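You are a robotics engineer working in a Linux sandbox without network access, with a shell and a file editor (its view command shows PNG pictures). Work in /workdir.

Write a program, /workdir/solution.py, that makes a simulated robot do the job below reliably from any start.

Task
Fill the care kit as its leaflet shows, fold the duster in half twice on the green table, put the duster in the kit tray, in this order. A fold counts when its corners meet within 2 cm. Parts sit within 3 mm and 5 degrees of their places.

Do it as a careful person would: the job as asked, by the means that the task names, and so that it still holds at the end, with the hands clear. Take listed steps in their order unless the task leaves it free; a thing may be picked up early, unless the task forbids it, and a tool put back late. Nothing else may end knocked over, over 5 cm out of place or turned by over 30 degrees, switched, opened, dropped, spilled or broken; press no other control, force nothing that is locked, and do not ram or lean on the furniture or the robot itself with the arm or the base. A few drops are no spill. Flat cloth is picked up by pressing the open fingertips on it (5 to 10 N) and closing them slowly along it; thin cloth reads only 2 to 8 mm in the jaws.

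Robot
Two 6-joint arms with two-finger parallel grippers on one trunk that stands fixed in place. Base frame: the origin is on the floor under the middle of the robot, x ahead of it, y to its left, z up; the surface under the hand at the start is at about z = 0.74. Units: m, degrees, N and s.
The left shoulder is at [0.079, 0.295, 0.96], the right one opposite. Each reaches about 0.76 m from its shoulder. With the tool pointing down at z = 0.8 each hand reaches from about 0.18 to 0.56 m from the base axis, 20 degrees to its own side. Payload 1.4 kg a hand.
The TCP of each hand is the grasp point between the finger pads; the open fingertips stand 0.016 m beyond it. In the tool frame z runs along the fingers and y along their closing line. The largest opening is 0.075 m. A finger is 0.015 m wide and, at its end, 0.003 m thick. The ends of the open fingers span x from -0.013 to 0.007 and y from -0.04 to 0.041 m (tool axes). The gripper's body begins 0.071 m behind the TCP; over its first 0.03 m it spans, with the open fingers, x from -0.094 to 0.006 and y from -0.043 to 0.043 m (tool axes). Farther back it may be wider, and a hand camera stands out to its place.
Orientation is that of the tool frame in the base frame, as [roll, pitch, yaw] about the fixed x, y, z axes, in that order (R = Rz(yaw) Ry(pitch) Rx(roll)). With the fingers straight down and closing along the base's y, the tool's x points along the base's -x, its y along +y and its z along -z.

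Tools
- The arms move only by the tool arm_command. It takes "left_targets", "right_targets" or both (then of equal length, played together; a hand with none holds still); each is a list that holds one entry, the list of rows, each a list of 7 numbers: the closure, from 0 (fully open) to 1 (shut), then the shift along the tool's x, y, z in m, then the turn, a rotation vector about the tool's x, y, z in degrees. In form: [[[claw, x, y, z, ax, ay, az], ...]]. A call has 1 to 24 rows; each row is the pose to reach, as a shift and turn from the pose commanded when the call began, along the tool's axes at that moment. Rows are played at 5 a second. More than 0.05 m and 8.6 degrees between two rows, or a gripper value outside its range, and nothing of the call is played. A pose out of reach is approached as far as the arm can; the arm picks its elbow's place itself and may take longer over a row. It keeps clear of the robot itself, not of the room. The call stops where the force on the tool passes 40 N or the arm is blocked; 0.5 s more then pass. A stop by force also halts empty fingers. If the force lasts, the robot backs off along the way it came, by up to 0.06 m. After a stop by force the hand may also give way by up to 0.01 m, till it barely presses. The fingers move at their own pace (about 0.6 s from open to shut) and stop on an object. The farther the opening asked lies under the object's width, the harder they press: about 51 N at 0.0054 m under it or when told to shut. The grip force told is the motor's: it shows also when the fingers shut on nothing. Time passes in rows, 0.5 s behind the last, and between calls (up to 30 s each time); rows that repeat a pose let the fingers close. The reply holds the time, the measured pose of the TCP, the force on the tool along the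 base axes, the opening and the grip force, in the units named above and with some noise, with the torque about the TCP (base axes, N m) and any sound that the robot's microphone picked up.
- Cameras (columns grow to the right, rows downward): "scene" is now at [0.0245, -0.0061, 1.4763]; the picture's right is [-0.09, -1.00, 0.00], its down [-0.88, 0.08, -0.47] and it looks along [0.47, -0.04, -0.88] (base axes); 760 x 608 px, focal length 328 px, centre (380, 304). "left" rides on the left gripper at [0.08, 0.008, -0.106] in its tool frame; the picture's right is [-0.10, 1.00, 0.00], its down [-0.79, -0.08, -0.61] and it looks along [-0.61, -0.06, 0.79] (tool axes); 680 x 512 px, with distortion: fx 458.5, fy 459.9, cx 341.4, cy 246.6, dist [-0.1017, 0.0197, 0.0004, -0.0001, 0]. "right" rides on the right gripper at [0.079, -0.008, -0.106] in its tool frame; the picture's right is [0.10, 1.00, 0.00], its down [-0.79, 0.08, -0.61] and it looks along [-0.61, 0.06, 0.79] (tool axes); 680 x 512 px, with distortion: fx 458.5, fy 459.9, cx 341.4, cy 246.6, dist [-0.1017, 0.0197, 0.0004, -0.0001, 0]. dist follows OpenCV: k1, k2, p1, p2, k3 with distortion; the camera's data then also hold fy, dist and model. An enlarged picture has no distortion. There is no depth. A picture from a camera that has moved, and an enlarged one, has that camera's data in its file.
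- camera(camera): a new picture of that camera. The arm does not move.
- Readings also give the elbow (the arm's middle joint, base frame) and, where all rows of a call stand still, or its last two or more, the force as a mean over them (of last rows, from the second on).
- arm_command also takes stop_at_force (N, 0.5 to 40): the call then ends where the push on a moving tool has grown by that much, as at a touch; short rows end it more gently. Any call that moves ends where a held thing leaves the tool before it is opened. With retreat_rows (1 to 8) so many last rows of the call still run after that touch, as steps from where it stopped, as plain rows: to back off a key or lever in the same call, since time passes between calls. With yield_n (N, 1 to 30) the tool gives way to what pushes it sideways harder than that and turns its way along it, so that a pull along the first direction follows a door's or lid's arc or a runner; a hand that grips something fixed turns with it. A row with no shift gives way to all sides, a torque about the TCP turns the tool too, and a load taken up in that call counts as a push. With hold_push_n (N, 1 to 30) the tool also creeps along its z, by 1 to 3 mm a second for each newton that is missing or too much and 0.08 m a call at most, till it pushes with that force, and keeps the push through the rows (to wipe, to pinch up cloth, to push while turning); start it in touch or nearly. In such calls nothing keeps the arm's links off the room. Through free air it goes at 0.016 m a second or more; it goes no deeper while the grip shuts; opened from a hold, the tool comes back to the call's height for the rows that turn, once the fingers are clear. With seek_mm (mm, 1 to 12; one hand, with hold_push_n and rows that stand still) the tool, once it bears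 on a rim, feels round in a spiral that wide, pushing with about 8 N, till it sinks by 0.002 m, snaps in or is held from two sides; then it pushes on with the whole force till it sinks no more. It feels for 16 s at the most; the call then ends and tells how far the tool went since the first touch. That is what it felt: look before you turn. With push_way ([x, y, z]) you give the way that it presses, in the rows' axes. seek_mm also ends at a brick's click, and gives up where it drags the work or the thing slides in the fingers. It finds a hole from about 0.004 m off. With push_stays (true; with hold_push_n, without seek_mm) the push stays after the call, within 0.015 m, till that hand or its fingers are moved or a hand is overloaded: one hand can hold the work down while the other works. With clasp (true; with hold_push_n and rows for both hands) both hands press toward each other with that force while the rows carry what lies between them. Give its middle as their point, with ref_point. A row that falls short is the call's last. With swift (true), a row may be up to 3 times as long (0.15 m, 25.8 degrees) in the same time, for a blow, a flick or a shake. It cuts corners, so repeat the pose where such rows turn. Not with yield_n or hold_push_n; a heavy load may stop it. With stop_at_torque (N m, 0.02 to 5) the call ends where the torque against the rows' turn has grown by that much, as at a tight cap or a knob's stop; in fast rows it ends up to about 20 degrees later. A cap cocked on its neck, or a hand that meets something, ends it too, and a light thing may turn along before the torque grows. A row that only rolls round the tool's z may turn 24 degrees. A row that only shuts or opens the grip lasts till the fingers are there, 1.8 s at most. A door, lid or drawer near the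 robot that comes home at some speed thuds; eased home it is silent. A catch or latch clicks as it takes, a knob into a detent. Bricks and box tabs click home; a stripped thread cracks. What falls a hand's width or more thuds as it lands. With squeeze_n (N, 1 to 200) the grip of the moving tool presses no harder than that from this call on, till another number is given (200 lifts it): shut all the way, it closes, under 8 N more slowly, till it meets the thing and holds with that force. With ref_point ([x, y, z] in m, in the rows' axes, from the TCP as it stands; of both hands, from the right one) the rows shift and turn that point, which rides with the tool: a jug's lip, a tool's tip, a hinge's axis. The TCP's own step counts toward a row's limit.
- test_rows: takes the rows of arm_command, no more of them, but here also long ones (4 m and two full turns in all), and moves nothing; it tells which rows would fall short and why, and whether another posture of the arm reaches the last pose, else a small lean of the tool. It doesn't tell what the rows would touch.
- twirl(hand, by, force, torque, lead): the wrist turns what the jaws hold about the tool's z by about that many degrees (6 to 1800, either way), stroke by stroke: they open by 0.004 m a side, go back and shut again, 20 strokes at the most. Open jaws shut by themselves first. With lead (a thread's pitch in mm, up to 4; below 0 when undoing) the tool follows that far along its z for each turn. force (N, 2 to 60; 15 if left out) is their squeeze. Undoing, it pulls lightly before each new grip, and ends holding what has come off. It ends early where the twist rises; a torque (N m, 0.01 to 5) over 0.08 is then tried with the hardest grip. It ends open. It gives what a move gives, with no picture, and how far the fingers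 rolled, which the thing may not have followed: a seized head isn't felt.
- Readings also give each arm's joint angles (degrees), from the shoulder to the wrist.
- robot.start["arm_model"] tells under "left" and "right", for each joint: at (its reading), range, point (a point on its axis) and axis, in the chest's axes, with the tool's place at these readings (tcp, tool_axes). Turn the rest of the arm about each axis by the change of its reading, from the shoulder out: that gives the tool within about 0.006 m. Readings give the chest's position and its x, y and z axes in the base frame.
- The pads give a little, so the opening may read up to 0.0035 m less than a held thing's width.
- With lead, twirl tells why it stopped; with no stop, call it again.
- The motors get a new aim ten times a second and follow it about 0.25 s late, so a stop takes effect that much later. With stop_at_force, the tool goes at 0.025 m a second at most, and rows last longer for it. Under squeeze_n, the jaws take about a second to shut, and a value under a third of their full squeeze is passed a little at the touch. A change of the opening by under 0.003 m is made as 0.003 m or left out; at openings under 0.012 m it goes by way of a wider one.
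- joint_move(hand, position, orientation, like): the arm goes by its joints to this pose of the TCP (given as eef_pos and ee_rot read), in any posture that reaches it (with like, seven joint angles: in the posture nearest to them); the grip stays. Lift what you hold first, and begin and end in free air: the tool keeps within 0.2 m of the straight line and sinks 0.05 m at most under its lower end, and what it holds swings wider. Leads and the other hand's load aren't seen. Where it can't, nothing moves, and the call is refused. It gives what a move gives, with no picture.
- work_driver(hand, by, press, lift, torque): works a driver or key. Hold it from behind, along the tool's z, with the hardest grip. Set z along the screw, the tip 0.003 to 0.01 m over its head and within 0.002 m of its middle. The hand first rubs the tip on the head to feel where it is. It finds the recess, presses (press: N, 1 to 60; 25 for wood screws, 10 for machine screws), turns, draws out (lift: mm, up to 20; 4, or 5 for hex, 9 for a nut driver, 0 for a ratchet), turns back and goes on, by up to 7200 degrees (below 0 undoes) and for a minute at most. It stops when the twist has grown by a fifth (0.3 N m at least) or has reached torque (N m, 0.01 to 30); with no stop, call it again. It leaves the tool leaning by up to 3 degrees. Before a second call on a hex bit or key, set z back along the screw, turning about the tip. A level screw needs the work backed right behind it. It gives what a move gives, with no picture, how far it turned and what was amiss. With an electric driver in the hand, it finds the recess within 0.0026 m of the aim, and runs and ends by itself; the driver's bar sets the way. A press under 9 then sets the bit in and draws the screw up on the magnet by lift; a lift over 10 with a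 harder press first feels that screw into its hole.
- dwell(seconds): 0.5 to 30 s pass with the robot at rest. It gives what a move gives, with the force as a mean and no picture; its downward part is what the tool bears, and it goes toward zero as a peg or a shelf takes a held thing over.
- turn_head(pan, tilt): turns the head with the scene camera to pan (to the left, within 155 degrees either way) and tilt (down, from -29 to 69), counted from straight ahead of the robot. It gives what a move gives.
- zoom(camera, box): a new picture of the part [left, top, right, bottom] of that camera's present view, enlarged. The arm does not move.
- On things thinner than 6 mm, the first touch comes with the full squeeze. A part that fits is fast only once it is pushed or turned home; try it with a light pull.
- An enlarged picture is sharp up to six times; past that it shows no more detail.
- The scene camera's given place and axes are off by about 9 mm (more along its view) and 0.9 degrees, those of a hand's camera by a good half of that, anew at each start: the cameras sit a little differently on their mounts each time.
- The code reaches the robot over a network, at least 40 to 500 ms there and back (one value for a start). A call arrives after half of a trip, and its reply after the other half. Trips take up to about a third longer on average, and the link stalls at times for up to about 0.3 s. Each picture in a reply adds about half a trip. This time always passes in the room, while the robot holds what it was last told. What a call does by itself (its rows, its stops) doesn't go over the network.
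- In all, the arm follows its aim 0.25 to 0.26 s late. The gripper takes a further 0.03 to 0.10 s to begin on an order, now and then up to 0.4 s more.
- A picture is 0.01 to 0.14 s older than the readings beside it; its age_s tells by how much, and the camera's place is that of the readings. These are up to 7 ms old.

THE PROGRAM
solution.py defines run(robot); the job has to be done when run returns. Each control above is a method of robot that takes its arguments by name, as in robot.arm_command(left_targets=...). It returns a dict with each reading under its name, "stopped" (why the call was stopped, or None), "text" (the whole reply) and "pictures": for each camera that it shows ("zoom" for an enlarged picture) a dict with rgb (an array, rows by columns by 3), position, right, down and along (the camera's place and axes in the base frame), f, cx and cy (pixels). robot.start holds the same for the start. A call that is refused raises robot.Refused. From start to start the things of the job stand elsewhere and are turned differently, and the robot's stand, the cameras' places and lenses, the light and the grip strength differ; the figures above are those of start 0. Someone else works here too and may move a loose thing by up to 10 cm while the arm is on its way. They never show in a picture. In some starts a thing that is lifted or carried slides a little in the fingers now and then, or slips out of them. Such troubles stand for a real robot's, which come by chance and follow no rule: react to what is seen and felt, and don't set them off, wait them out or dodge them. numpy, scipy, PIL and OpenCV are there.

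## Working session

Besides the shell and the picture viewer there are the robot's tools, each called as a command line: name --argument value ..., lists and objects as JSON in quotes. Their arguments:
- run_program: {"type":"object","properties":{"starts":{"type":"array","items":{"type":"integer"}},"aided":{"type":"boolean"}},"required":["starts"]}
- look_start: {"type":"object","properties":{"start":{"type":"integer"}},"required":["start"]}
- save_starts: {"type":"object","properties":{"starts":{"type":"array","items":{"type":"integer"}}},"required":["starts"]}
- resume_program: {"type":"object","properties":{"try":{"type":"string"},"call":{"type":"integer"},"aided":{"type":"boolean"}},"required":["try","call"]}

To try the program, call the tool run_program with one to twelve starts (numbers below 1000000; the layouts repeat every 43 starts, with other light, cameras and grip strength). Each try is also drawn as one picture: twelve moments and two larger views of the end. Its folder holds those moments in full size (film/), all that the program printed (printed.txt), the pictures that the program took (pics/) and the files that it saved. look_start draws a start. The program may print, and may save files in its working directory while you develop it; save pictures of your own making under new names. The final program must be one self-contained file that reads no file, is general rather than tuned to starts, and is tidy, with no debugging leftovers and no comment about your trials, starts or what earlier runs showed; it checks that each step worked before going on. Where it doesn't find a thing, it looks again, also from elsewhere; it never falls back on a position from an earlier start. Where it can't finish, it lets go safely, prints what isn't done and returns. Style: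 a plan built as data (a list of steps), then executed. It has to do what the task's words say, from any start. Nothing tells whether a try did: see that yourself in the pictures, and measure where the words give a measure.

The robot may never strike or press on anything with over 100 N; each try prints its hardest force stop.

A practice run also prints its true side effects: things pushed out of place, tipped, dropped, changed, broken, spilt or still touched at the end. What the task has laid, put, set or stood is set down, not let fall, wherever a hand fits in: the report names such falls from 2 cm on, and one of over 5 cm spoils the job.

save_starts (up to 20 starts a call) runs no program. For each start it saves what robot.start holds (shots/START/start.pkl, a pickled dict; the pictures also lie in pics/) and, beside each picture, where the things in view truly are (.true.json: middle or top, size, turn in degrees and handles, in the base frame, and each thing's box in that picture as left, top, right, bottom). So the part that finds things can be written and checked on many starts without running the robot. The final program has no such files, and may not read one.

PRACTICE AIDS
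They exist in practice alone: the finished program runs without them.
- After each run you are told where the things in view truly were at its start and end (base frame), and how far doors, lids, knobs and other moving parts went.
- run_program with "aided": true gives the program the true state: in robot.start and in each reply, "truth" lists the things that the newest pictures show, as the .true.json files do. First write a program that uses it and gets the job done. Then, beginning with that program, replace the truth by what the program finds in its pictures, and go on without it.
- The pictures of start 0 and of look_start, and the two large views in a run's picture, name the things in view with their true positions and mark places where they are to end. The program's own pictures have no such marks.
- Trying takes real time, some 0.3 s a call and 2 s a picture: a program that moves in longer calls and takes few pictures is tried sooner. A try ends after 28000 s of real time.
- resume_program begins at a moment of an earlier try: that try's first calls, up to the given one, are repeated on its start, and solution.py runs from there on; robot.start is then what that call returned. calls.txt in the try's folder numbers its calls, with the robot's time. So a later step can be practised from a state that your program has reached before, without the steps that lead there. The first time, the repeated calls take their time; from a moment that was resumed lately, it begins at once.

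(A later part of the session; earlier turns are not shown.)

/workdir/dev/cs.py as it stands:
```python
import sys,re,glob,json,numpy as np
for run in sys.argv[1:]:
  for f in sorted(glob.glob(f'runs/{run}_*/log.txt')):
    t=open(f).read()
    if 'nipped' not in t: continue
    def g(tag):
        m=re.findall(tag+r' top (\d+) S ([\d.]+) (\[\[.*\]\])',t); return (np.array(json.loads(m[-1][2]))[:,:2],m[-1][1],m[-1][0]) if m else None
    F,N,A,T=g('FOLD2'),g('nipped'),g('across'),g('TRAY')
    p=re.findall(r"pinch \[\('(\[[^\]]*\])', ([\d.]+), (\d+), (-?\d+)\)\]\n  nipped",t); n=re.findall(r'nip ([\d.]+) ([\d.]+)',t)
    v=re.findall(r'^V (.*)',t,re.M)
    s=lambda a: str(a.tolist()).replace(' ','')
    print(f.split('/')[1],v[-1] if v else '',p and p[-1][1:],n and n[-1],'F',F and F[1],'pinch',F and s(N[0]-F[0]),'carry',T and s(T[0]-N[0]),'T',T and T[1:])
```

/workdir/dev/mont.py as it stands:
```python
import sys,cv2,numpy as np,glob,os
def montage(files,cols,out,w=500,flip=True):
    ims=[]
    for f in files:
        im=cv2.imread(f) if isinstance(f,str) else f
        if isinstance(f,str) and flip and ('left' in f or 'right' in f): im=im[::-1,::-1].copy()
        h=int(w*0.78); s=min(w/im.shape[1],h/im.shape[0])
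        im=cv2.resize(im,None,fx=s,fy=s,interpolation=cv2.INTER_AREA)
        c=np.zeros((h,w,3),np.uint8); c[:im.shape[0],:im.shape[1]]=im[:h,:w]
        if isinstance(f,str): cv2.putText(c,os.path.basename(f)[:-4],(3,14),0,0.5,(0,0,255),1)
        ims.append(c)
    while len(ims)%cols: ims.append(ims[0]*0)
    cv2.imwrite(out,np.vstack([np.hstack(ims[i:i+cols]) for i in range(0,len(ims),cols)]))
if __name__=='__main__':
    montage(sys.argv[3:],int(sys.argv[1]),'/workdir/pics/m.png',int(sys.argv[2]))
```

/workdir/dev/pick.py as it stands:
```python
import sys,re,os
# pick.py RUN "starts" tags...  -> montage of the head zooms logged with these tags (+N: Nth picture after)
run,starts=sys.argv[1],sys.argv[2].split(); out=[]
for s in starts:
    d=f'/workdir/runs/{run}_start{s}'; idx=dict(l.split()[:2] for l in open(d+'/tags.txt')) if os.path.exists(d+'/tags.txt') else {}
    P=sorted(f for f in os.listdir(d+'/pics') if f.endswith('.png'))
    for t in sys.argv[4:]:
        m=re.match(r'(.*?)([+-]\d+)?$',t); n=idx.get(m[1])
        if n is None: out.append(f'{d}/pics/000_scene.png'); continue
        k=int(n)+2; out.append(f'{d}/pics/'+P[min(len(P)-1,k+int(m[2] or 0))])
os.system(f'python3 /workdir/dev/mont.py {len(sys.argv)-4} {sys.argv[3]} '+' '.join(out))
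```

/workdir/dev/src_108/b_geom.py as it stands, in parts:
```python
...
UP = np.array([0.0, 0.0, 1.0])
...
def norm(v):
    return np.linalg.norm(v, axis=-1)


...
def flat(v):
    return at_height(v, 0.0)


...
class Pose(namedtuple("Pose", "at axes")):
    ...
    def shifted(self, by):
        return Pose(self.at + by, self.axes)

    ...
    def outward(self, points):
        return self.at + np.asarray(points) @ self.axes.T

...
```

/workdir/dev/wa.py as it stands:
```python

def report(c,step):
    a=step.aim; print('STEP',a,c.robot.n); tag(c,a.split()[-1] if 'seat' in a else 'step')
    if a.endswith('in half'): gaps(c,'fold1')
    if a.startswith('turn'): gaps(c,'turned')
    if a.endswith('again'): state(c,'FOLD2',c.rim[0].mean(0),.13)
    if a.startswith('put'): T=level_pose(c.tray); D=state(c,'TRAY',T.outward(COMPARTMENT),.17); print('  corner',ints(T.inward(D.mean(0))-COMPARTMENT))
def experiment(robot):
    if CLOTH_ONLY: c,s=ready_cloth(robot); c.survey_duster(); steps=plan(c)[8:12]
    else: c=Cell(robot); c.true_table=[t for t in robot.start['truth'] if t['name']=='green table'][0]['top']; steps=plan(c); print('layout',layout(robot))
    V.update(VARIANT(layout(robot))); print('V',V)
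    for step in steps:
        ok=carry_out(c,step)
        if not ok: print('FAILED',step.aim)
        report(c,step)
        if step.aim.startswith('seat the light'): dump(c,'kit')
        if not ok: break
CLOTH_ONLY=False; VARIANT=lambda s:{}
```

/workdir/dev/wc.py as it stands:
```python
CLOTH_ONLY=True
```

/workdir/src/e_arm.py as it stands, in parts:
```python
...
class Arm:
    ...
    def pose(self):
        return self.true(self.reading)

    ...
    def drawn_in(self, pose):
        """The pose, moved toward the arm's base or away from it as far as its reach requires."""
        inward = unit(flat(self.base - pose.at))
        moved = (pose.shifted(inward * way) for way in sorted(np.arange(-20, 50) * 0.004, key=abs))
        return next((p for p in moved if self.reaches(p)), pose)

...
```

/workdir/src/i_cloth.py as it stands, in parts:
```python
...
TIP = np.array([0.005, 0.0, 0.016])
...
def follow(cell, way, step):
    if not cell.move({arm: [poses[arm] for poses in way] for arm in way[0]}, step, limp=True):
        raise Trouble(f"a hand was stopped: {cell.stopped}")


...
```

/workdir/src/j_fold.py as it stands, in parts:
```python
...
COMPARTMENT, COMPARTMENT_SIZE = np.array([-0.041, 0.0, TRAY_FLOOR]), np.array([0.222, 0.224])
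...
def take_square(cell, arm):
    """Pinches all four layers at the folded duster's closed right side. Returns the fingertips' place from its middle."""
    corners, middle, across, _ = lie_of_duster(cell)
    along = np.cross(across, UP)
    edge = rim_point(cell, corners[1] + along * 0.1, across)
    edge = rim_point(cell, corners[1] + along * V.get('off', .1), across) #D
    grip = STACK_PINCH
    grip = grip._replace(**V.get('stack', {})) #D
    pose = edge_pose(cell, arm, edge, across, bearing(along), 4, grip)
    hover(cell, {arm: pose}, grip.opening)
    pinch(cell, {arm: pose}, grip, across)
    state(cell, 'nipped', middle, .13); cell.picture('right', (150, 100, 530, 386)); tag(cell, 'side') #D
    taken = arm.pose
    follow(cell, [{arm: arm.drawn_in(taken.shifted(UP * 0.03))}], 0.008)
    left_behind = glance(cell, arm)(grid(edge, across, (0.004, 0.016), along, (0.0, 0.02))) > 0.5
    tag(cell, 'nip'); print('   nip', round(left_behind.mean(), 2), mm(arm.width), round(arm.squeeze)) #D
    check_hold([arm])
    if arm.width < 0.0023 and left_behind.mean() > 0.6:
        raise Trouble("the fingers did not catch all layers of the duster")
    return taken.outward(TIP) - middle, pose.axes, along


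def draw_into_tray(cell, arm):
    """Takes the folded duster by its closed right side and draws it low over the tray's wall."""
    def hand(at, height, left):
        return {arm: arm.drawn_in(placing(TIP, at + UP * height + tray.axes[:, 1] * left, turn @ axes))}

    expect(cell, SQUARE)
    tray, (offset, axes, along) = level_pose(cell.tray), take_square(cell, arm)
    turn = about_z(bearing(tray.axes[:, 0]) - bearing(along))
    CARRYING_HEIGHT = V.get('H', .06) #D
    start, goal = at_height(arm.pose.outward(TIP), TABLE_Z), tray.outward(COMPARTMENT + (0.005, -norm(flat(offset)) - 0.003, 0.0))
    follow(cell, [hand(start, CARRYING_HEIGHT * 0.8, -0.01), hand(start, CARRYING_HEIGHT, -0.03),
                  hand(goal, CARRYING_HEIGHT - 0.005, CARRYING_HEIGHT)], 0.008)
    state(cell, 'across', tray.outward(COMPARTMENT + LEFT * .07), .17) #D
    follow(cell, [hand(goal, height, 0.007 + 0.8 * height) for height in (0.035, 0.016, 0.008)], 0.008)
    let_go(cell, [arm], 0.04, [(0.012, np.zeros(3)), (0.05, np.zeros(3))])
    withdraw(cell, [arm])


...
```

```bash
cd /workdir; python3 dev/cs.py 123; grep -h "Trouble\|FAILED\|FOLD2\|TRAY\|real\|in tray.*\[-[0-9]*,-" runs/123_*/log.txt; python3 dev/pick.py 123 "0 10 14 22 28 9" 200 FOLD2 side nip across TRAY
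```

```text
123_start0 {'off': 0.1, 'stack': {'force': 16}} ('2.5', '51', '7') ('0.0', '2.5') F 14.4 pinch [[-9,16],[-10,15],[-10,15]] carry [[1,4],[2,1],[1,-4]] T ('9.5', '36')
123_start10 {'off': 0.1, 'stack': {'force': 16}} ('3.0', '20', '15') ('0.08', '3.0') F 15.0 pinch [[-12,19],[-12,19],[-12,15]] carry [[0,18],[1,12],[2,-2]] T ('27.5', '43')
123_start14 {'off': 0.1, 'stack': {'force': 16}} ('3.0', '56', '16') ('0.45', '2.9') F 9.5 pinch [[-6,13],[-5,14],[-6,12]] carry [[0,5],[-1,4],[-1,1]] T ('16.0', '38')
123_start22 {'off': 0.1, 'stack': {'force': 10}} ('2.6', '44', '9') ('0.2', '2.6') F 11.6 pinch [[-3,16],[-4,15],[-4,14]] carry [[-6,4],[-5,4],[-6,0]] T ('12.4', '43')
123_start28 {'off': 0.1, 'stack': {'force': 10}} ('3.2', '28', '4') ('0.0', '3.2') F 11.8 pinch [[-9,19],[-9,19],[-10,16]] carry [[4,-2],[4,-3],[3,-6]] T ('7.5', '38')
123_start9 {'off': 0.1, 'stack': {'force': 10}} ('3.1', '17', '9') ('0.87', '2.9') F 12.4 pinch [[-5,16],[-5,17],[-5,16]] carry [[-3,4],[-3,2],[-5,-2]] T ('14.9', '39')
  FOLD2 top 29 S 14.4 [[8,-11,-3],[11,-9,-2],[9,-7,-2]]
   in tray [-92,-96] [72,78]
  TRAY top 36 S 9.5 [[0,9,-3],[3,7,-3],[0,4,-2]]
real 564
  FOLD2 top 35 S 15.0 [[8,-10,-2],[12,-9,-1],[8,-4,1]]
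   in tray [-101,-101] [55,71]
  TRAY top 43 S 27.5 [[-4,27,-3],[1,22,-3],[-2,9,-1]]
real 584
  FOLD2 top 26 S 9.5 [[2,-3,-4],[7,-5,-4],[1,-6,-2]]
   in tray [-96,-99] [68,74]
  TRAY top 38 S 16.0 [[-4,15,-4],[1,13,-4],[-6,7,-3]]
real 621
  FOLD2 top 29 S 11.6 [[4,-9,-3],[7,-9,-2],[5,-6,-1]]
   in tray [-95,-92] [64,73]
  TRAY top 43 S 12.4 [[-5,11,-3],[-2,10,-3],[-5,8,-1]]
real 583
  FOLD2 top 26 S 11.8 [[3,-11,-3],[5,-10,-2],[4,-8,-1]]
   in tray [-92,-95] [67,76]
  TRAY top 38 S 7.5 [[-2,6,-4],[0,6,-3],[-3,2,-1]]
real 607
  FOLD2 top 28 S 12.4 [[4,-7,-3],[9,-8,-3],[6,-5,2]]
   in tray [-94,-92] [66,72]
  TRAY top 39 S 14.9 [[-4,13,-6],[1,11,-6],[-4,9,-4]]
real 598
```

View /workdir/pics/m.png

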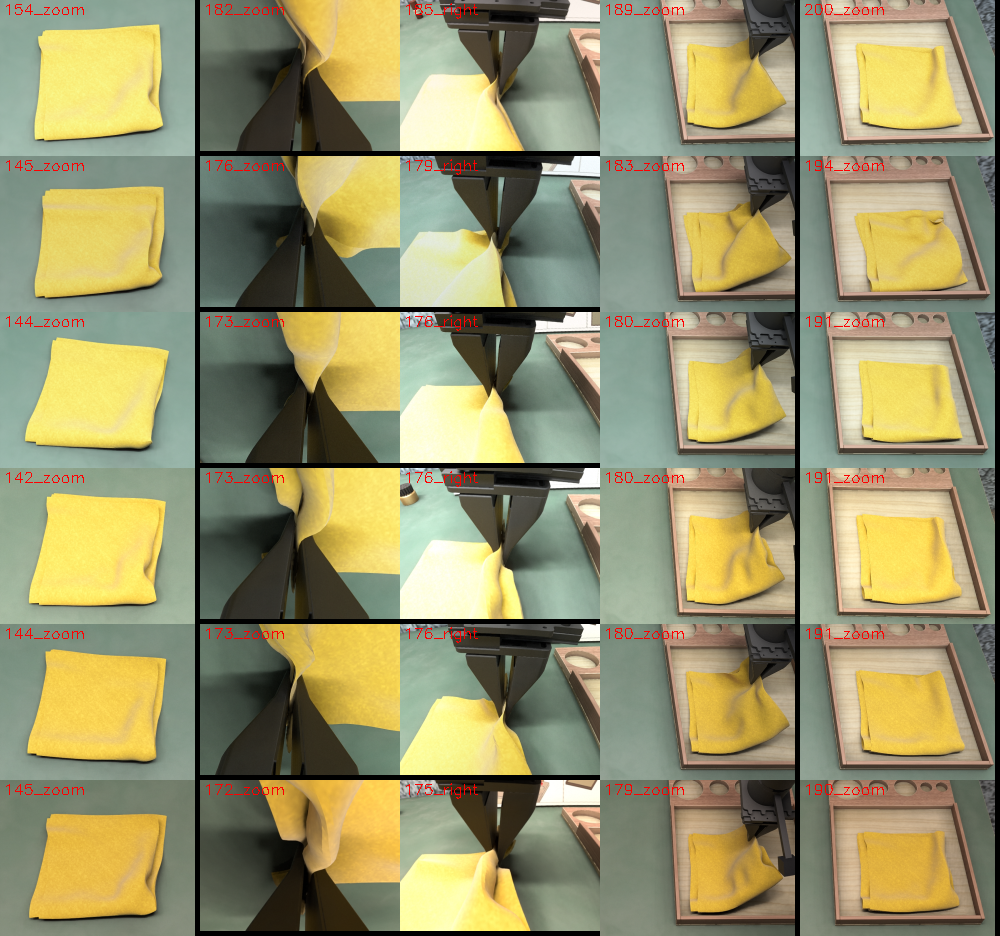

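```bash
cd /workdir && python3 - <<'E'
p='src/j_fold.py'; s=open(p).read()
s=s.replace("tray.outward(COMPARTMENT + (0.005, -norm(flat(offset)) - 0.003, 0.0))","tray.outward(COMPARTMENT + (0.015, -0.064, 0.0))")
s=s.replace("    return taken.outward(TIP) - middle, pose.axes, along","    return pose.axes, along").replace("tray, (offset, axes, along) =","tray, (axes, along) =")
s=s.replace("closed right side. Returns the fingertips' place from its middle.","closed right side. Returns the hand's axes and the way along that side.")
s=s.replace("""    taken = arm.pose
    follow(cell, [{arm: arm.drawn_in(taken.shifted(UP * 0.03))}], 0.008)""","""    follow(cell, [{arm: arm.drawn_in(arm.pose.shifted(UP * 0.03))}], 0.008)""")
open(p,'w').write(s)
E
cat > dev/wv.py <<'E'
VARIANT=lambda s:dict(off=.1,stack=dict(advance=.3,rise=.004) if s in(14,10,0) else dict(advance=.5,rise=.0045))
E
./mk.sh dev/ka.py dev/cb.py dev/wa.py dev/wc.py dev/wv.py
```

```text
(no output)
```

run_program --starts '[14,28,10,22,0,9]' --aided true

```text
start 14: the program ran to its end; ended at 230 s after 172 calls; force stops 0; side effects: none; picture: runs/124_start14/film.png
truly, at the start (base frame, m): polish tin middle [0.423, 0.418, 0.755], turned 28.0 degrees; oil bottle middle [0.679, 0.383, 0.779], turned -144.0 degrees; buffing brush middle [0.544, 0.39, 0.759], turned 39.0 degrees; filler stick middle [0.738, 0.304, 0.765], turned 170.0 degrees; filler stick middle [0.523, 0.318, 0.765], turned 159.0 degrees; duster middle [0.537, 0.109, 0.74], its own corners [[0.358, 0.264, 0.741], [0.383, -0.058, 0.741], [0.705, -0.04, 0.741], [0.68, 0.282, 0.741]], 100% lying open; green table top [0.635, 0.03, 0.74], turned -90.0 degrees; kit tray top [0.489, -0.236, 0.745], turned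 -90.0 degrees; kit tray middle [0.53, -0.236, 0.753], turned -90.0 degrees
truly, at the end (base frame, m): polish tin middle [0.423, 0.418, 0.755], turned 28.0 degrees; oil bottle middle [0.679, 0.383, 0.779], turned -144.0 degrees; buffing brush middle [0.544, 0.39, 0.759], turned 39.0 degrees; filler stick middle [0.738, 0.304, 0.765], turned 170.0 degrees; filler stick middle [0.523, 0.318, 0.765], turned 159.0 degrees; duster middle [0.478, -0.237, 0.75], its own corners [[0.554, -0.17, 0.756], [0.552, -0.156, 0.746], [0.558, -0.161, 0.746], [0.553, -0.167, 0.748]], 26% lying open; green table top [0.635, 0.03, 0.74], turned -90.0 degrees; kit tray top [0.489, -0.236, 0.745], turned -90.0 degrees

start 28: the program ran to its end; ended at 222 s after 158 calls; force stops 0; side effects: none; picture: runs/124_start28/film.png
truly, at the start (base frame, m): polish tin middle [0.632, 0.287, 0.755], turned 166.0 degrees; oil bottle middle [0.336, 0.251, 0.779], turned -75.0 degrees; buffing brush middle [0.282, 0.401, 0.759], turned -177.0 degrees; filler stick middle [0.551, 0.331, 0.765], turned 133.0 degrees; filler stick middle [0.334, 0.373, 0.765], turned -18.0 degrees; duster middle [0.435, 0.049, 0.74], its own corners [[0.238, 0.181, 0.741], [0.303, -0.136, 0.741], [0.621, -0.077, 0.741], [0.556, 0.239, 0.741]], 100% lying open; green table top [0.535, -0.02, 0.74], turned -90.0 degrees; kit tray top [0.389, -0.286, 0.745], turned -90.0 degrees; kit tray middle [0.43, -0.286, 0.753], turned -90.0 degrees
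truly, at the end (base frame, m): polish tin middle [0.632, 0.287, 0.755], turned 166.0 degrees; oil bottle middle [0.336, 0.251, 0.779], turned -75.0 degrees; buffing brush middle [0.282, 0.401, 0.759], turned -177.0 degrees; filler stick middle [0.551, 0.331, 0.765], turned 133.0 degrees; filler stick middle [0.334, 0.373, 0.765], turned -18.0 degrees; duster middle [0.377, -0.27, 0.75], its own corners [[0.461, -0.208, 0.75], [0.457, -0.201, 0.746], [0.461, -0.2, 0.747], [0.458, -0.204, 0.749]], 26% lying open; green table top [0.535, -0.02, 0.74], turned -90.0 degrees; kit tray top [0.389, -0.286, 0.745], turned -90.0 degrees

start 10: the program ran to its end; ended at 225 s after 167 calls; force stops 0; side effects: none; picture: runs/124_start10/film.png
truly, at the start (base frame, m): polish tin middle [0.428, 0.342, 0.755], turned -80.0 degrees; oil bottle middle [0.648, 0.422, 0.779], turned -50.0 degrees; buffing brush middle [0.514, 0.308, 0.759], turned -131.0 degrees; filler stick middle [0.561, 0.388, 0.765], turned 73.0 degrees; filler stick middle [0.338, 0.396, 0.765], turned 82.0 degrees; duster middle [0.489, 0.084, 0.74], its own corners [[0.312, 0.242, 0.741], [0.333, -0.081, 0.741], [0.655, -0.067, 0.741], [0.635, 0.256, 0.741]], 100% lying open; green table top [0.585, 0.03, 0.74], turned -90.0 degrees; kit tray top [0.439, -0.236, 0.745], turned -90.0 degrees; kit tray middle [0.48, -0.236, 0.753], turned -90.0 degrees
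truly, at the end (base frame, m): polish tin middle [0.428, 0.342, 0.755], turned -80.0 degrees; oil bottle middle [0.648, 0.422, 0.779], turned -50.0 degrees; buffing brush middle [0.514, 0.308, 0.759], turned -131.0 degrees; filler stick middle [0.561, 0.388, 0.765], turned 73.0 degrees; filler stick middle [0.338, 0.396, 0.765], turned 82.0 degrees; duster middle [0.433, -0.223, 0.75], its own corners [[0.517, -0.16, 0.749], [0.518, -0.155, 0.746], [0.52, -0.155, 0.747], [0.514, -0.157, 0.748]], 26% lying open; green table top [0.585, 0.03, 0.74], turned -90.0 degrees; kit tray top [0.439, -0.236, 0.745], turned -90.0 degrees

start 22: the program ran to its end; ended at 231 s after 165 calls; force stops 0; side effects: none; picture: runs/124_start22/film.png
truly, at the start (base frame, m): polish tin middle [0.339, 0.359, 0.755], turned -154.0 degrees; oil bottle middle [0.567, 0.349, 0.779], turned 108.0 degrees; buffing brush middle [0.57, 0.228, 0.759], turned -84.0 degrees; filler stick middle [0.458, 0.405, 0.765], turned 178.0 degrees; filler stick middle [0.417, 0.304, 0.765], turned 162.0 degrees; duster middle [0.378, 0.077, 0.74], its own corners [[0.201, 0.235, 0.741], [0.221, -0.088, 0.741], [0.544, -0.074, 0.741], [0.524, 0.248, 0.741]], 100% lying open; green table top [0.485, 0.03, 0.74], turned -90.0 degrees; kit tray top [0.339, -0.236, 0.745], turned -90.0 degrees; kit tray middle [0.38, -0.236, 0.753], turned -90.0 degrees; care kit leaflet middle [0.682, -0.091, 0.873], turned -87.0 degrees
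truly, at the end (base frame, m): polish tin middle [0.339, 0.359, 0.755], turned -154.0 degrees; oil bottle middle [0.567, 0.349, 0.779], turned 108.0 degrees; buffing brush middle [0.57, 0.228, 0.759], turned -84.0 degrees; filler stick middle [0.458, 0.405, 0.765], turned 178.0 degrees; filler stick middle [0.417, 0.304, 0.765], turned 162.0 degrees; duster middle [0.331, -0.227, 0.75], its own corners [[0.404, -0.16, 0.751], [0.412, -0.164, 0.746], [0.414, -0.166, 0.746], [0.404, -0.161, 0.751]], 26% lying open; green table top [0.485, 0.03, 0.74], turned -90.0 degrees; kit tray top [0.339, -0.236, 0.745], turned -90.0 degrees

start 0: the program ran to its end; ended at 216 s after 157 calls; force stops 0; side effects: none; picture: runs/124_start0/film.png
truly, at the start (base frame, m): polish tin middle [0.356, 0.335, 0.755], turned 120.0 degrees; oil bottle middle [0.445, 0.283, 0.779], turned 68.0 degrees; buffing brush middle [0.637, 0.288, 0.759], turned 42.0 degrees; filler stick middle [0.701, 0.227, 0.765], turned -64.0 degrees; filler stick middle [0.264, 0.264, 0.765], turned -78.0 degrees; duster middle [0.423, 0.032, 0.74], its own corners [[0.253, 0.196, 0.741], [0.262, -0.128, 0.741], [0.585, -0.125, 0.741], [0.576, 0.198, 0.741]], 100% lying open; green table top [0.535, -0.02, 0.74], turned -90.0 degrees; kit tray top [0.389, -0.286, 0.745], turned -90.0 degrees; kit tray middle [0.43, -0.286, 0.753], turned -90.0 degrees
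truly, at the end (base frame, m): polish tin middle [0.356, 0.335, 0.755], turned 120.0 degrees; oil bottle middle [0.445, 0.283, 0.779], turned 68.0 degrees; buffing brush middle [0.637, 0.288, 0.759], turned 42.0 degrees; filler stick middle [0.701, 0.227, 0.765], turned -64.0 degrees; filler stick middle [0.264, 0.264, 0.765], turned -78.0 degrees; duster middle [0.384, -0.276, 0.75], its own corners [[0.469, -0.216, 0.75], [0.469, -0.207, 0.746], [0.473, -0.211, 0.746], [0.469, -0.215, 0.748]], 25% lying open; green table top [0.535, -0.02, 0.74], turned -90.0 degrees; kit tray top [0.389, -0.286, 0.745], turned -90.0 degrees

start 9: the program ran to its end; ended at 245 s after 166 calls; force stops 0; side effects: none; picture: runs/124_start9/film.png
truly, at the start (base frame, m): polish tin middle [0.685, 0.394, 0.755], turned -11.0 degrees; oil bottle middle [0.376, 0.381, 0.779], turned -39.0 degrees; buffing brush middle [0.436, 0.351, 0.759], turned -90.0 degrees; filler stick middle [0.611, 0.43, 0.765], turned 170.0 degrees; filler stick middle [0.433, 0.45, 0.765], turned 130.0 degrees; duster middle [0.51, 0.149, 0.74], its own corners [[0.331, 0.304, 0.741], [0.356, -0.019, 0.741], [0.679, 0.001, 0.741], [0.653, 0.323, 0.741]], 100% lying open; green table top [0.585, 0.08, 0.74], turned -90.0 degrees; kit tray top [0.439, -0.186, 0.745], turned -90.0 degrees; kit tray middle [0.48, -0.186, 0.753], turned -90.0 degrees
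truly, at the end (base frame, m): polish tin middle [0.685, 0.394, 0.755], turned -11.0 degrees; oil bottle middle [0.376, 0.381, 0.779], turned -39.0 degrees; buffing brush middle [0.436, 0.351, 0.759], turned -90.0 degrees; filler stick middle [0.611, 0.43, 0.765], turned 170.0 degrees; filler stick middle [0.433, 0.45, 0.765], turned 130.0 degrees; duster middle [0.427, -0.179, 0.751], its own corners [[0.51, -0.129, 0.755], [0.508, -0.106, 0.746], [0.512, -0.107, 0.746], [0.509, -0.111, 0.748]], 25% lying open; green table top [0.585, 0.08, 0.74], turned -90.0 degrees; kit tray top [0.439, -0.186, 0.745], turned -90.0 degrees
```

```bash
cd /workdir; python3 dev/cs.py 124; grep -h "Trouble\|FAILED\|FOLD2\|TRAY\|pinched far\|in tray.*\[-[0-9]*,-" runs/124_*/log.txt; python3 dev/pick.py 124 "0 10 14 22 28 9" 200 FOLD2 side nip across TRAY
```

```text
124_start0 {'off': 0.1, 'stack': {'advance': 0.3, 'rise': 0.004}} ('6.3', '18', '8') ('0.0', '2.2') F 13.0 pinch [[-6,12],[-6,12],[-8,12]] carry [[1,7],[2,2],[2,-5]] T ('9.8', '41')
124_start10 {'off': 0.1, 'stack': {'advance': 0.3, 'rise': 0.004}} ('2.2', '24', '6') ('0.0', '2.2') F 16.3 pinch [[-10,18],[-10,19],[-11,16]] carry [[3,0],[2,-2],[3,-8]] T ('6.4', '34')
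124_start14 {'off': 0.1, 'stack': {'advance': 0.3, 'rise': 0.004}} ('2.9', '41', '8') ('0.0', '2.9') F 14.0 pinch [[-9,16],[-9,16],[-7,12]] carry [[1,4],[2,0],[1,-3]] T ('17.3', '39')
124_start22 {'off': 0.1, 'stack': {'advance': 0.5, 'rise': 0.0045}} ('2.6', '56', '8') ('0.0', '2.6') F 16.0 pinch [[-2,-6],[-1,-7],[-1,-6]] carry [[1,-2],[1,-5],[0,2]] T ('12.7', '31')
124_start28 {'off': 0.1, 'stack': {'advance': 0.5, 'rise': 0.0045}} ('3.5', '10', '8') ('0.0', '2.0') F 11.8 pinch [[-9,10],[-9,11],[-9,11]] carry [[2,6],[2,6],[2,0]] T ('9.0', '34')
124_start9 {'off': 0.1, 'stack': {'advance': 0.5, 'rise': 0.0045}} ('2.7', '22', '7') ('0.0', '2.7') F 10.0 pinch [[-12,19],[-13,20],[-12,18]] carry [[8,10],[9,9],[7,5]] T ('24.8', '45')
  pinched far [4,0] moved [-12,-3]
  FOLD2 top 27 S 13.0 [[5,-10,-6],[8,-9,-5],[6,-6,-4]]
   in tray [-81,-80] [87,95]
  TRAY top 41 S 9.8 [[0,9,-4],[4,5,-4],[0,1,-2]]
  pinched far [3,2] moved [-11,-4]
  FOLD2 top 25 S 16.3 [[8,-13,-2],[11,-12,-1],[5,-5,0]]
   in tray [-81,-79] [85,98]
  TRAY top 34 S 6.4 [[1,5,-3],[3,5,-2],[-3,3,-1]]
  pinched far [6,-2] moved [-12,-4]
  FOLD2 top 28 S 14.0 [[6,-6,-5],[11,-7,-5],[5,-6,-2]]
   in tray [-85,-88] [75,79]
  TRAY top 39 S 17.3 [[-2,14,-10],[4,9,-10],[-1,3,-8]]
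  pinched far [1,1] moved [-8,-4]
  FOLD2 top 26 S 16.0 [[9,4,-12],[10,6,-11],[1,3,-3]]
   in tray [-83,-87] [78,90]
  TRAY top 31 S 12.7 [[8,-4,-5],[10,-6,-5],[0,-1,0]]
  pinched far [4,1] moved [-16,1]
  FOLD2 top 33 S 11.8 [[3,-9,-4],[7,-9,-3],[4,-7,1]]
   in tray [-87,-73] [78,98]
  TRAY top 34 S 9.0 [[-4,7,-4],[0,8,-3],[-3,4,-1]]
  pinched far [4,-1] moved [-10,-5]
  FOLD2 top 37 S 10.0 [[2,-6,-4],[6,-7,-4],[4,-5,-2]]
   in tray [-84,-78] [80,90]
  TRAY top 45 S 24.8 [[-2,23,-9],[2,22,-9],[-1,18,-7]]
```

View /workdir/pics/m.png

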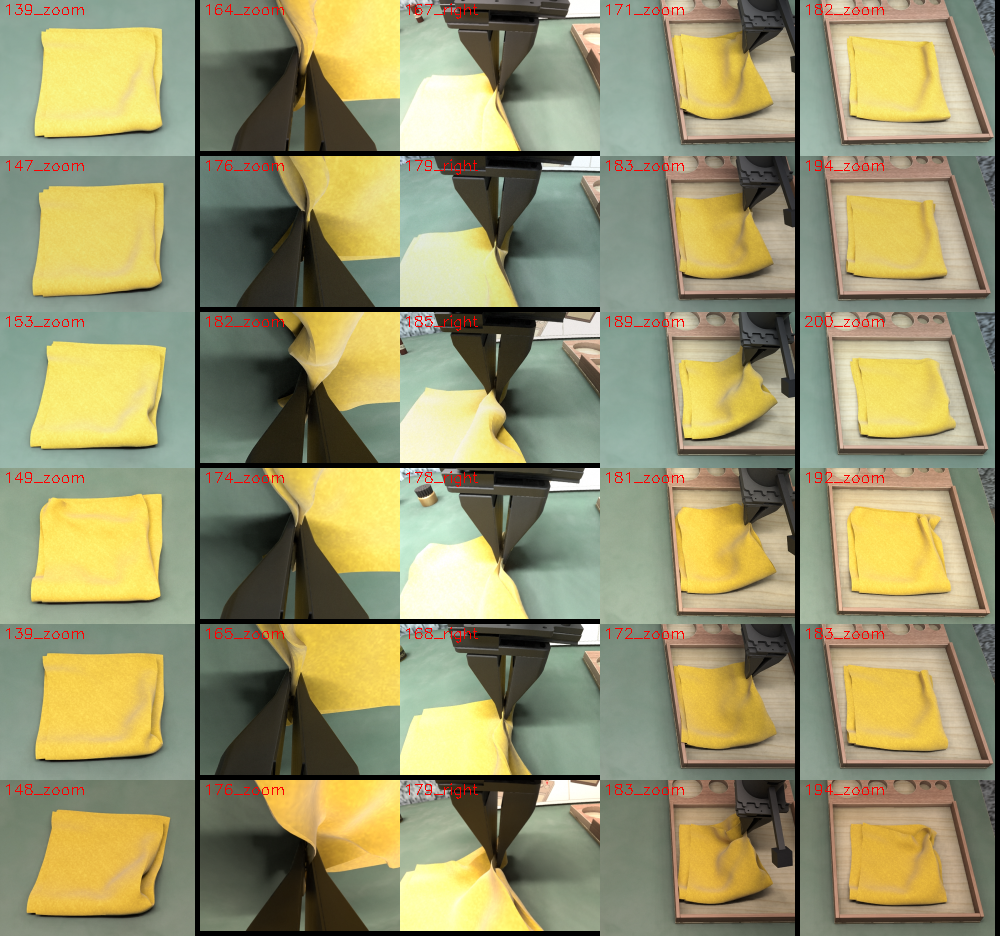

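```bash
cd /workdir && cat src/i_cloth.py && cat build.sh mk.sh
```

```text
# ---------------------------------------------------------------- handling cloth

TIP = np.array([0.005, 0.0, 0.016])
AHEAD, LEFT = np.eye(3)[:2]

# A pinch: the opening and the push that it begins with, and the opening at which the push is eased. At an edge also:
# how far outside it one finger stands, how much higher the other, down to which opening that step is kept,
# and by what share of the closing the hand moves in.
Pinch = namedtuple("Pinch", "opening force ease_at outside rise level_to advance", defaults=[0.0, 0.0, 0.0, 0.03, 0.0])


def toward(degrees):
    return about_z(degrees)[:, 0]


def hand_at(tip, heading, lean, tilt=0.0):
    """The pose with the fingertips at a place. Tilt swings the tips to the left of the heading."""
    return placing(TIP, tip, turned(toward(heading) * np.radians(tilt)) @ attitude(heading, lean))


def roomiest(cell, arm, poses):
    """Of poses in order of preference, the first that leaves room for the hand and its arm, else the best."""
    best = -np.inf, None
    for pose in poses:
        room = min(room_for(arm, pose), clearance(cell, pose.outward(HAND)))
        best = max(best, (room, pose), key=lambda option: option[0])
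        if room > 0.006:
            break
    if best[0] < 0.006: print('   tight', mm(best[0])) #D
    if best[0] < -0.012:
        raise Trouble(f"the duster lies where the {arm.name} hand has no room")
    return best[1]


def level_hand(cell, arm, tip, heading, lean, turns=0):
    """A pose with a level closing line, as near to this heading and lean as there is room for."""
    options = sorted((more + 1.3 * abs(turn), more, turn) for more in range(0, 39 - lean, 3) for turn in range(-turns, turns + 1, 5))
    return roomiest(cell, arm, (hand_at(tip, heading + turn, lean + more) for _, more, turn in options))


def facing(cell, middle, across, half, lean, tilt):
    """Both hands facing each other, their tips swung ahead by as near to the tilt as each has room for."""
    swings = sorted(range(-45, 46, 3), key=lambda swing: abs(swing - tilt))
    return {arm: roomiest(cell, arm, (hand_at(middle + across * half * arm.side, bearing(-across * arm.side), lean, swing * arm.side)
                                      for swing in swings)) for arm in cell.arms}


def follow(cell, way, step):
    if not cell.move({arm: [poses[arm] for poses in way] for arm in way[0]}, step, limp=True):
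        raise Trouble(f"a hand was stopped: {cell.stopped}")


def press(cell, rows, force):
    down = np.mean([arm.reading.axes.T @ -UP for arm in rows], 0)
    if not cell.play(rows, limp=True, hold_push_n=force, push_way=down.tolist()):
        raise Trouble(f"a hand was stopped: {cell.stopped}")


def edge_pose(cell, arm, edge, inward, heading, lean, grip):
    """The pose to pinch all layers at a point of an edge: one finger stands on the table outside it, the other on the cloth."""
    tip = at_height(edge + inward * (grip.opening / 2 - grip.outside), TABLE_Z + grip.rise / 2)
    return level_hand(cell, arm, tip, heading, lean).turned_about(tip, turned(np.cross(inward, UP) * grip.rise / grip.opening))


def hover(cell, poses, opening):
    """Brings the fingertips from anywhere to a little above their poses, and sees that the duster is still there."""
    cell.grip(list(poses), opening)
    for arm, pose in poses.items():
        cell.travel(arm, arm.drawn_in(pose.shifted(-pose.axes[:, 2] * 0.06)))
    follow(cell, [{arm: pose.shifted(UP * 0.028) for arm, pose in poses.items()}], 0.012)
    points, tangents = cell.rim
    view = cell.from_head(points.mean(0), 0.27)
    bare = sample(greenness(view), view.project(points + np.cross(UP, tangents) * 0.008)[None]).mean()
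    print('   bare', round(float(bare), 3)) #D
    if bare > 0.12:
        raise Trouble("the duster is no longer where it was")


def touch(cell, poses):
    low = {arm: pose.shifted(UP * 0.005) for arm, pose in poses.items()}
    follow(cell, [{arm: pose.shifted(UP * 0.015) for arm, pose in low.items()}, low], 0.012)
    cell.settle(low)


def bear_down(cell, arms, force):
    """Lowers the hands by small steps until each of them presses with a force."""
    for count in range(24):
        missing = {arm: force - arm.force[2] for arm in arms if abs(force - arm.force[2]) > 1.5}
        if not missing:
            print('   bore', count, [a.force.round().tolist() for a in arms]) #D
            return
        cell.play({arm: [(arm.reading.shifted(-UP * 0.00017 * newtons), arm.opening)] for arm, newtons in missing.items()})
    raise Trouble("the fingertips did not come to press on the duster")


def pinch(cell, poses, grip, inward=np.zeros(3), outward=np.zeros(3)):
    """Presses the open fingertips on the cloth and closes them slowly along it.

    At an edge the hands move in as they close, so the finger on the cloth drags little, and they keep the other on the table.
    """
    def row(arm, width):
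        closed = grip.opening - width
        turn = turned(np.cross(inward, UP) * grip.rise * (1 / max(width, grip.level_to) - 1 / grip.opening))
        shift = inward * grip.advance * closed + outward * arm.side * min(1.0, 2 * closed / grip.opening)
        return arm.reading.turned_about(arm.reading.outward(TIP), turn).shifted(shift + UP * 0.003 * (width < grip.ease_at)), width

    touch(cell, poses)
    bear_down(cell, poses, grip.force)
    openings = np.r_[np.linspace(grip.opening, 0, int(grip.opening / 0.0036) + 1)[1:], 0.0, 0.0]
    cell.play({arm: [row(arm, width) for width in openings] for arm in poses}, limp=True)
    print('   pinch', [(ints(a.pose.outward(TIP) - p.outward(TIP)), mm(a.width), round(a.squeeze), round(a.force[2])) for a, p in poses.items()]) #D


def holds_cloth(arm):
    return 0.001 < arm.width < 0.014


def check_hold(arms):
    for arm in arms:
        if not holds_cloth(arm):
            raise Trouble(f"the duster is not in the {arm.name} hand")


def let_go(cell, arms, opening, way):
    """Opens a little, and takes the fingers off the cloth along the given shifts."""
    cell.grip(arms, opening, int(opening / 0.005), limp=True)
    follow(cell, [{arm: arm.drawn_in(arm.pose.shifted(shift - arm.pose.axes[:, 2] * back)) for arm in arms} for back, shift in way], 0.008)


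def withdraw(cell, arms):
    """Takes empty hands up, apart and aside."""
    apart = unit(flat(cell.left.pose.at - cell.right.pose.at)) * 0.03 + LEFT * 0.05
    follow(cell, [{arm: arm.drawn_in(arm.pose.shifted(UP * 0.03 + apart * arm.side * (len(arms) - 1))) for arm in arms}], 0.03)
    cell.park_both()


def slide(cell, way, opening):
    """Presses fingertips lightly on the cloth and takes them along a way, which all its layers follow."""
    hover(cell, way[0], opening)
    touch(cell, way[0])
    press(cell, {arm: [(arm.reading, opening)] * 7 for arm in way[0]}, 3)
    sunk_by = {arm: UP * (arm.pose.outward(TIP) - pose.outward(TIP)) for arm, pose in way[0].items()}
    press(cell, cell.rows_through({arm: [poses[arm].shifted(shift) for poses in way[1:] + way[-1:] * 2]
                                   for arm, shift in sunk_by.items()}, 0.03, 7.8), 3)
    follow(cell, [{arm: arm.pose.shifted(UP * 0.04) for arm in sunk_by}], 0.01)
    withdraw(cell, list(sunk_by))


def lie_of_duster(cell):
    """The duster as last seen: its corners, its middle, the way across it to the left and the way along it."""
    corners = duster_corners(cell.rim)
    across = unit(flat(corners[0] + corners[3] - corners[1] - corners[2]))
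    along = unit(flat(corners[2] + corners[3] - corners[0] - corners[1]))
    return corners, at_height(corners.mean(0), TABLE_Z), across, along


def has_shape(cell, length, width):
    """Whether the duster was last seen to fill a rectangle of these shares of its side."""
    outline = (cell.rim[0][:, :2] * 1000).astype(np.float32)
    sides = np.sort(cv2.minAreaRect(outline)[1])[::-1]
    excess = sides / 1000 - np.array([length, width]) * DUSTER_SIDE
    print('   shape', length, width, ints(excess), round(cv2.contourArea(outline) / sides.prod(), 2)) #D
    return np.abs(excess).max() < 0.03 and cv2.contourArea(outline) > 0.84 * sides.prod()


def rim_point(cell, at, inward):
    """Where a line through a point enters the duster's outline."""
    points = cell.rim[0] - at
    return at_height(at + inward * (points[np.abs(points @ np.cross(UP, inward)) < 0.01] @ inward).min(), TABLE_Z)


def glance(cell, arm):
    """Looks with a hand's camera. Returns a function that tells of spots on the table: 1 duster, 0 bare, NaN hidden."""
    def cover(spots):
        pixels = view.project(spots)
        return np.where(view.shows(pixels), sample(image, pixels)[..., 0], np.nan)

    view = cell.from_hand(arm)
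    view = view.placed(*arm.camera(view, arm.bias))
    warm = np.maximum(np.clip((view.tones[..., 1] - view.tones[..., 2] - 0.15) / 0.1, 0, 1), view.smooth[..., 0] > 250)
    image = np.where(arm.free_of_hand(view) > 0.5, warm, np.nan).astype(np.float32)
    return cover


def grid(at, first, first_range, second, second_range, pitch=0.001):
    a, b = (np.arange(*span, pitch) for span in (first_range, second_range))
    return at_height(at, DUSTER_Z) + a[:, None, None] * first + b[:, None] * second


def edge_seen(cover, near, inward, reach=0.025):
    """Where a line through a point is seen to enter the duster, or None."""
    spots = grid(near, inward, (-reach, reach), np.cross(UP, inward), (-0.002, 0.0021), 0.0005)
    shown = cover(spots).mean(1)
    steps = np.flatnonzero((shown[:-1] < 0.5) & (shown[1:] >= 0.5))
    return spots[steps[0]:steps[0] + 2].mean((0, 1)) if len(steps) else None


def corner_seen(cover, near, first, second, reach):
    """The duster's corner that points between two directions."""
    spots = grid(near, first, (-reach, reach), second, (-reach, reach))
    spots = spots[largest_patch(cover(spots) > 0.5)]
    if len(spots) > 100:
        corner = spots[(spots @ (first + second)).argmax()]
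        if cover(grid(corner, first, (0.003, 0.006), second, (0.003, 0.006))).mean() < 0.2:
            return corner
    raise Trouble("the duster's corner was not seen")
#!/bin/sh
# the final program: the sources without their development lines
cd /workdir; cat src/*.py | grep -v '#D$' | cat -s | python3 -c "
import sys,re
s=sys.stdin.read()
s=re.sub(r'\n+(?=def |class |# -----)', '\n\n\n', s)
s=re.sub(r'(# -----[^\n]*)\n+(?=def |class )', r'\1\n\n', s)
s=re.sub(r'(\n    [^\n]*)\n+(?=[A-Z_]+[ ,].*=|# [A-Za-z])', r'\1\n\n\n', s)
sys.stdout.write(s)" > final.py; python3 -m py_compile final.py; python3 -m pyflakes final.py 2>/dev/null; wc final.py
#!/bin/sh
cd /workdir; cat src/*.py dev/devx.py "$@" > solution.py; python3 -m py_compile solution.py
```

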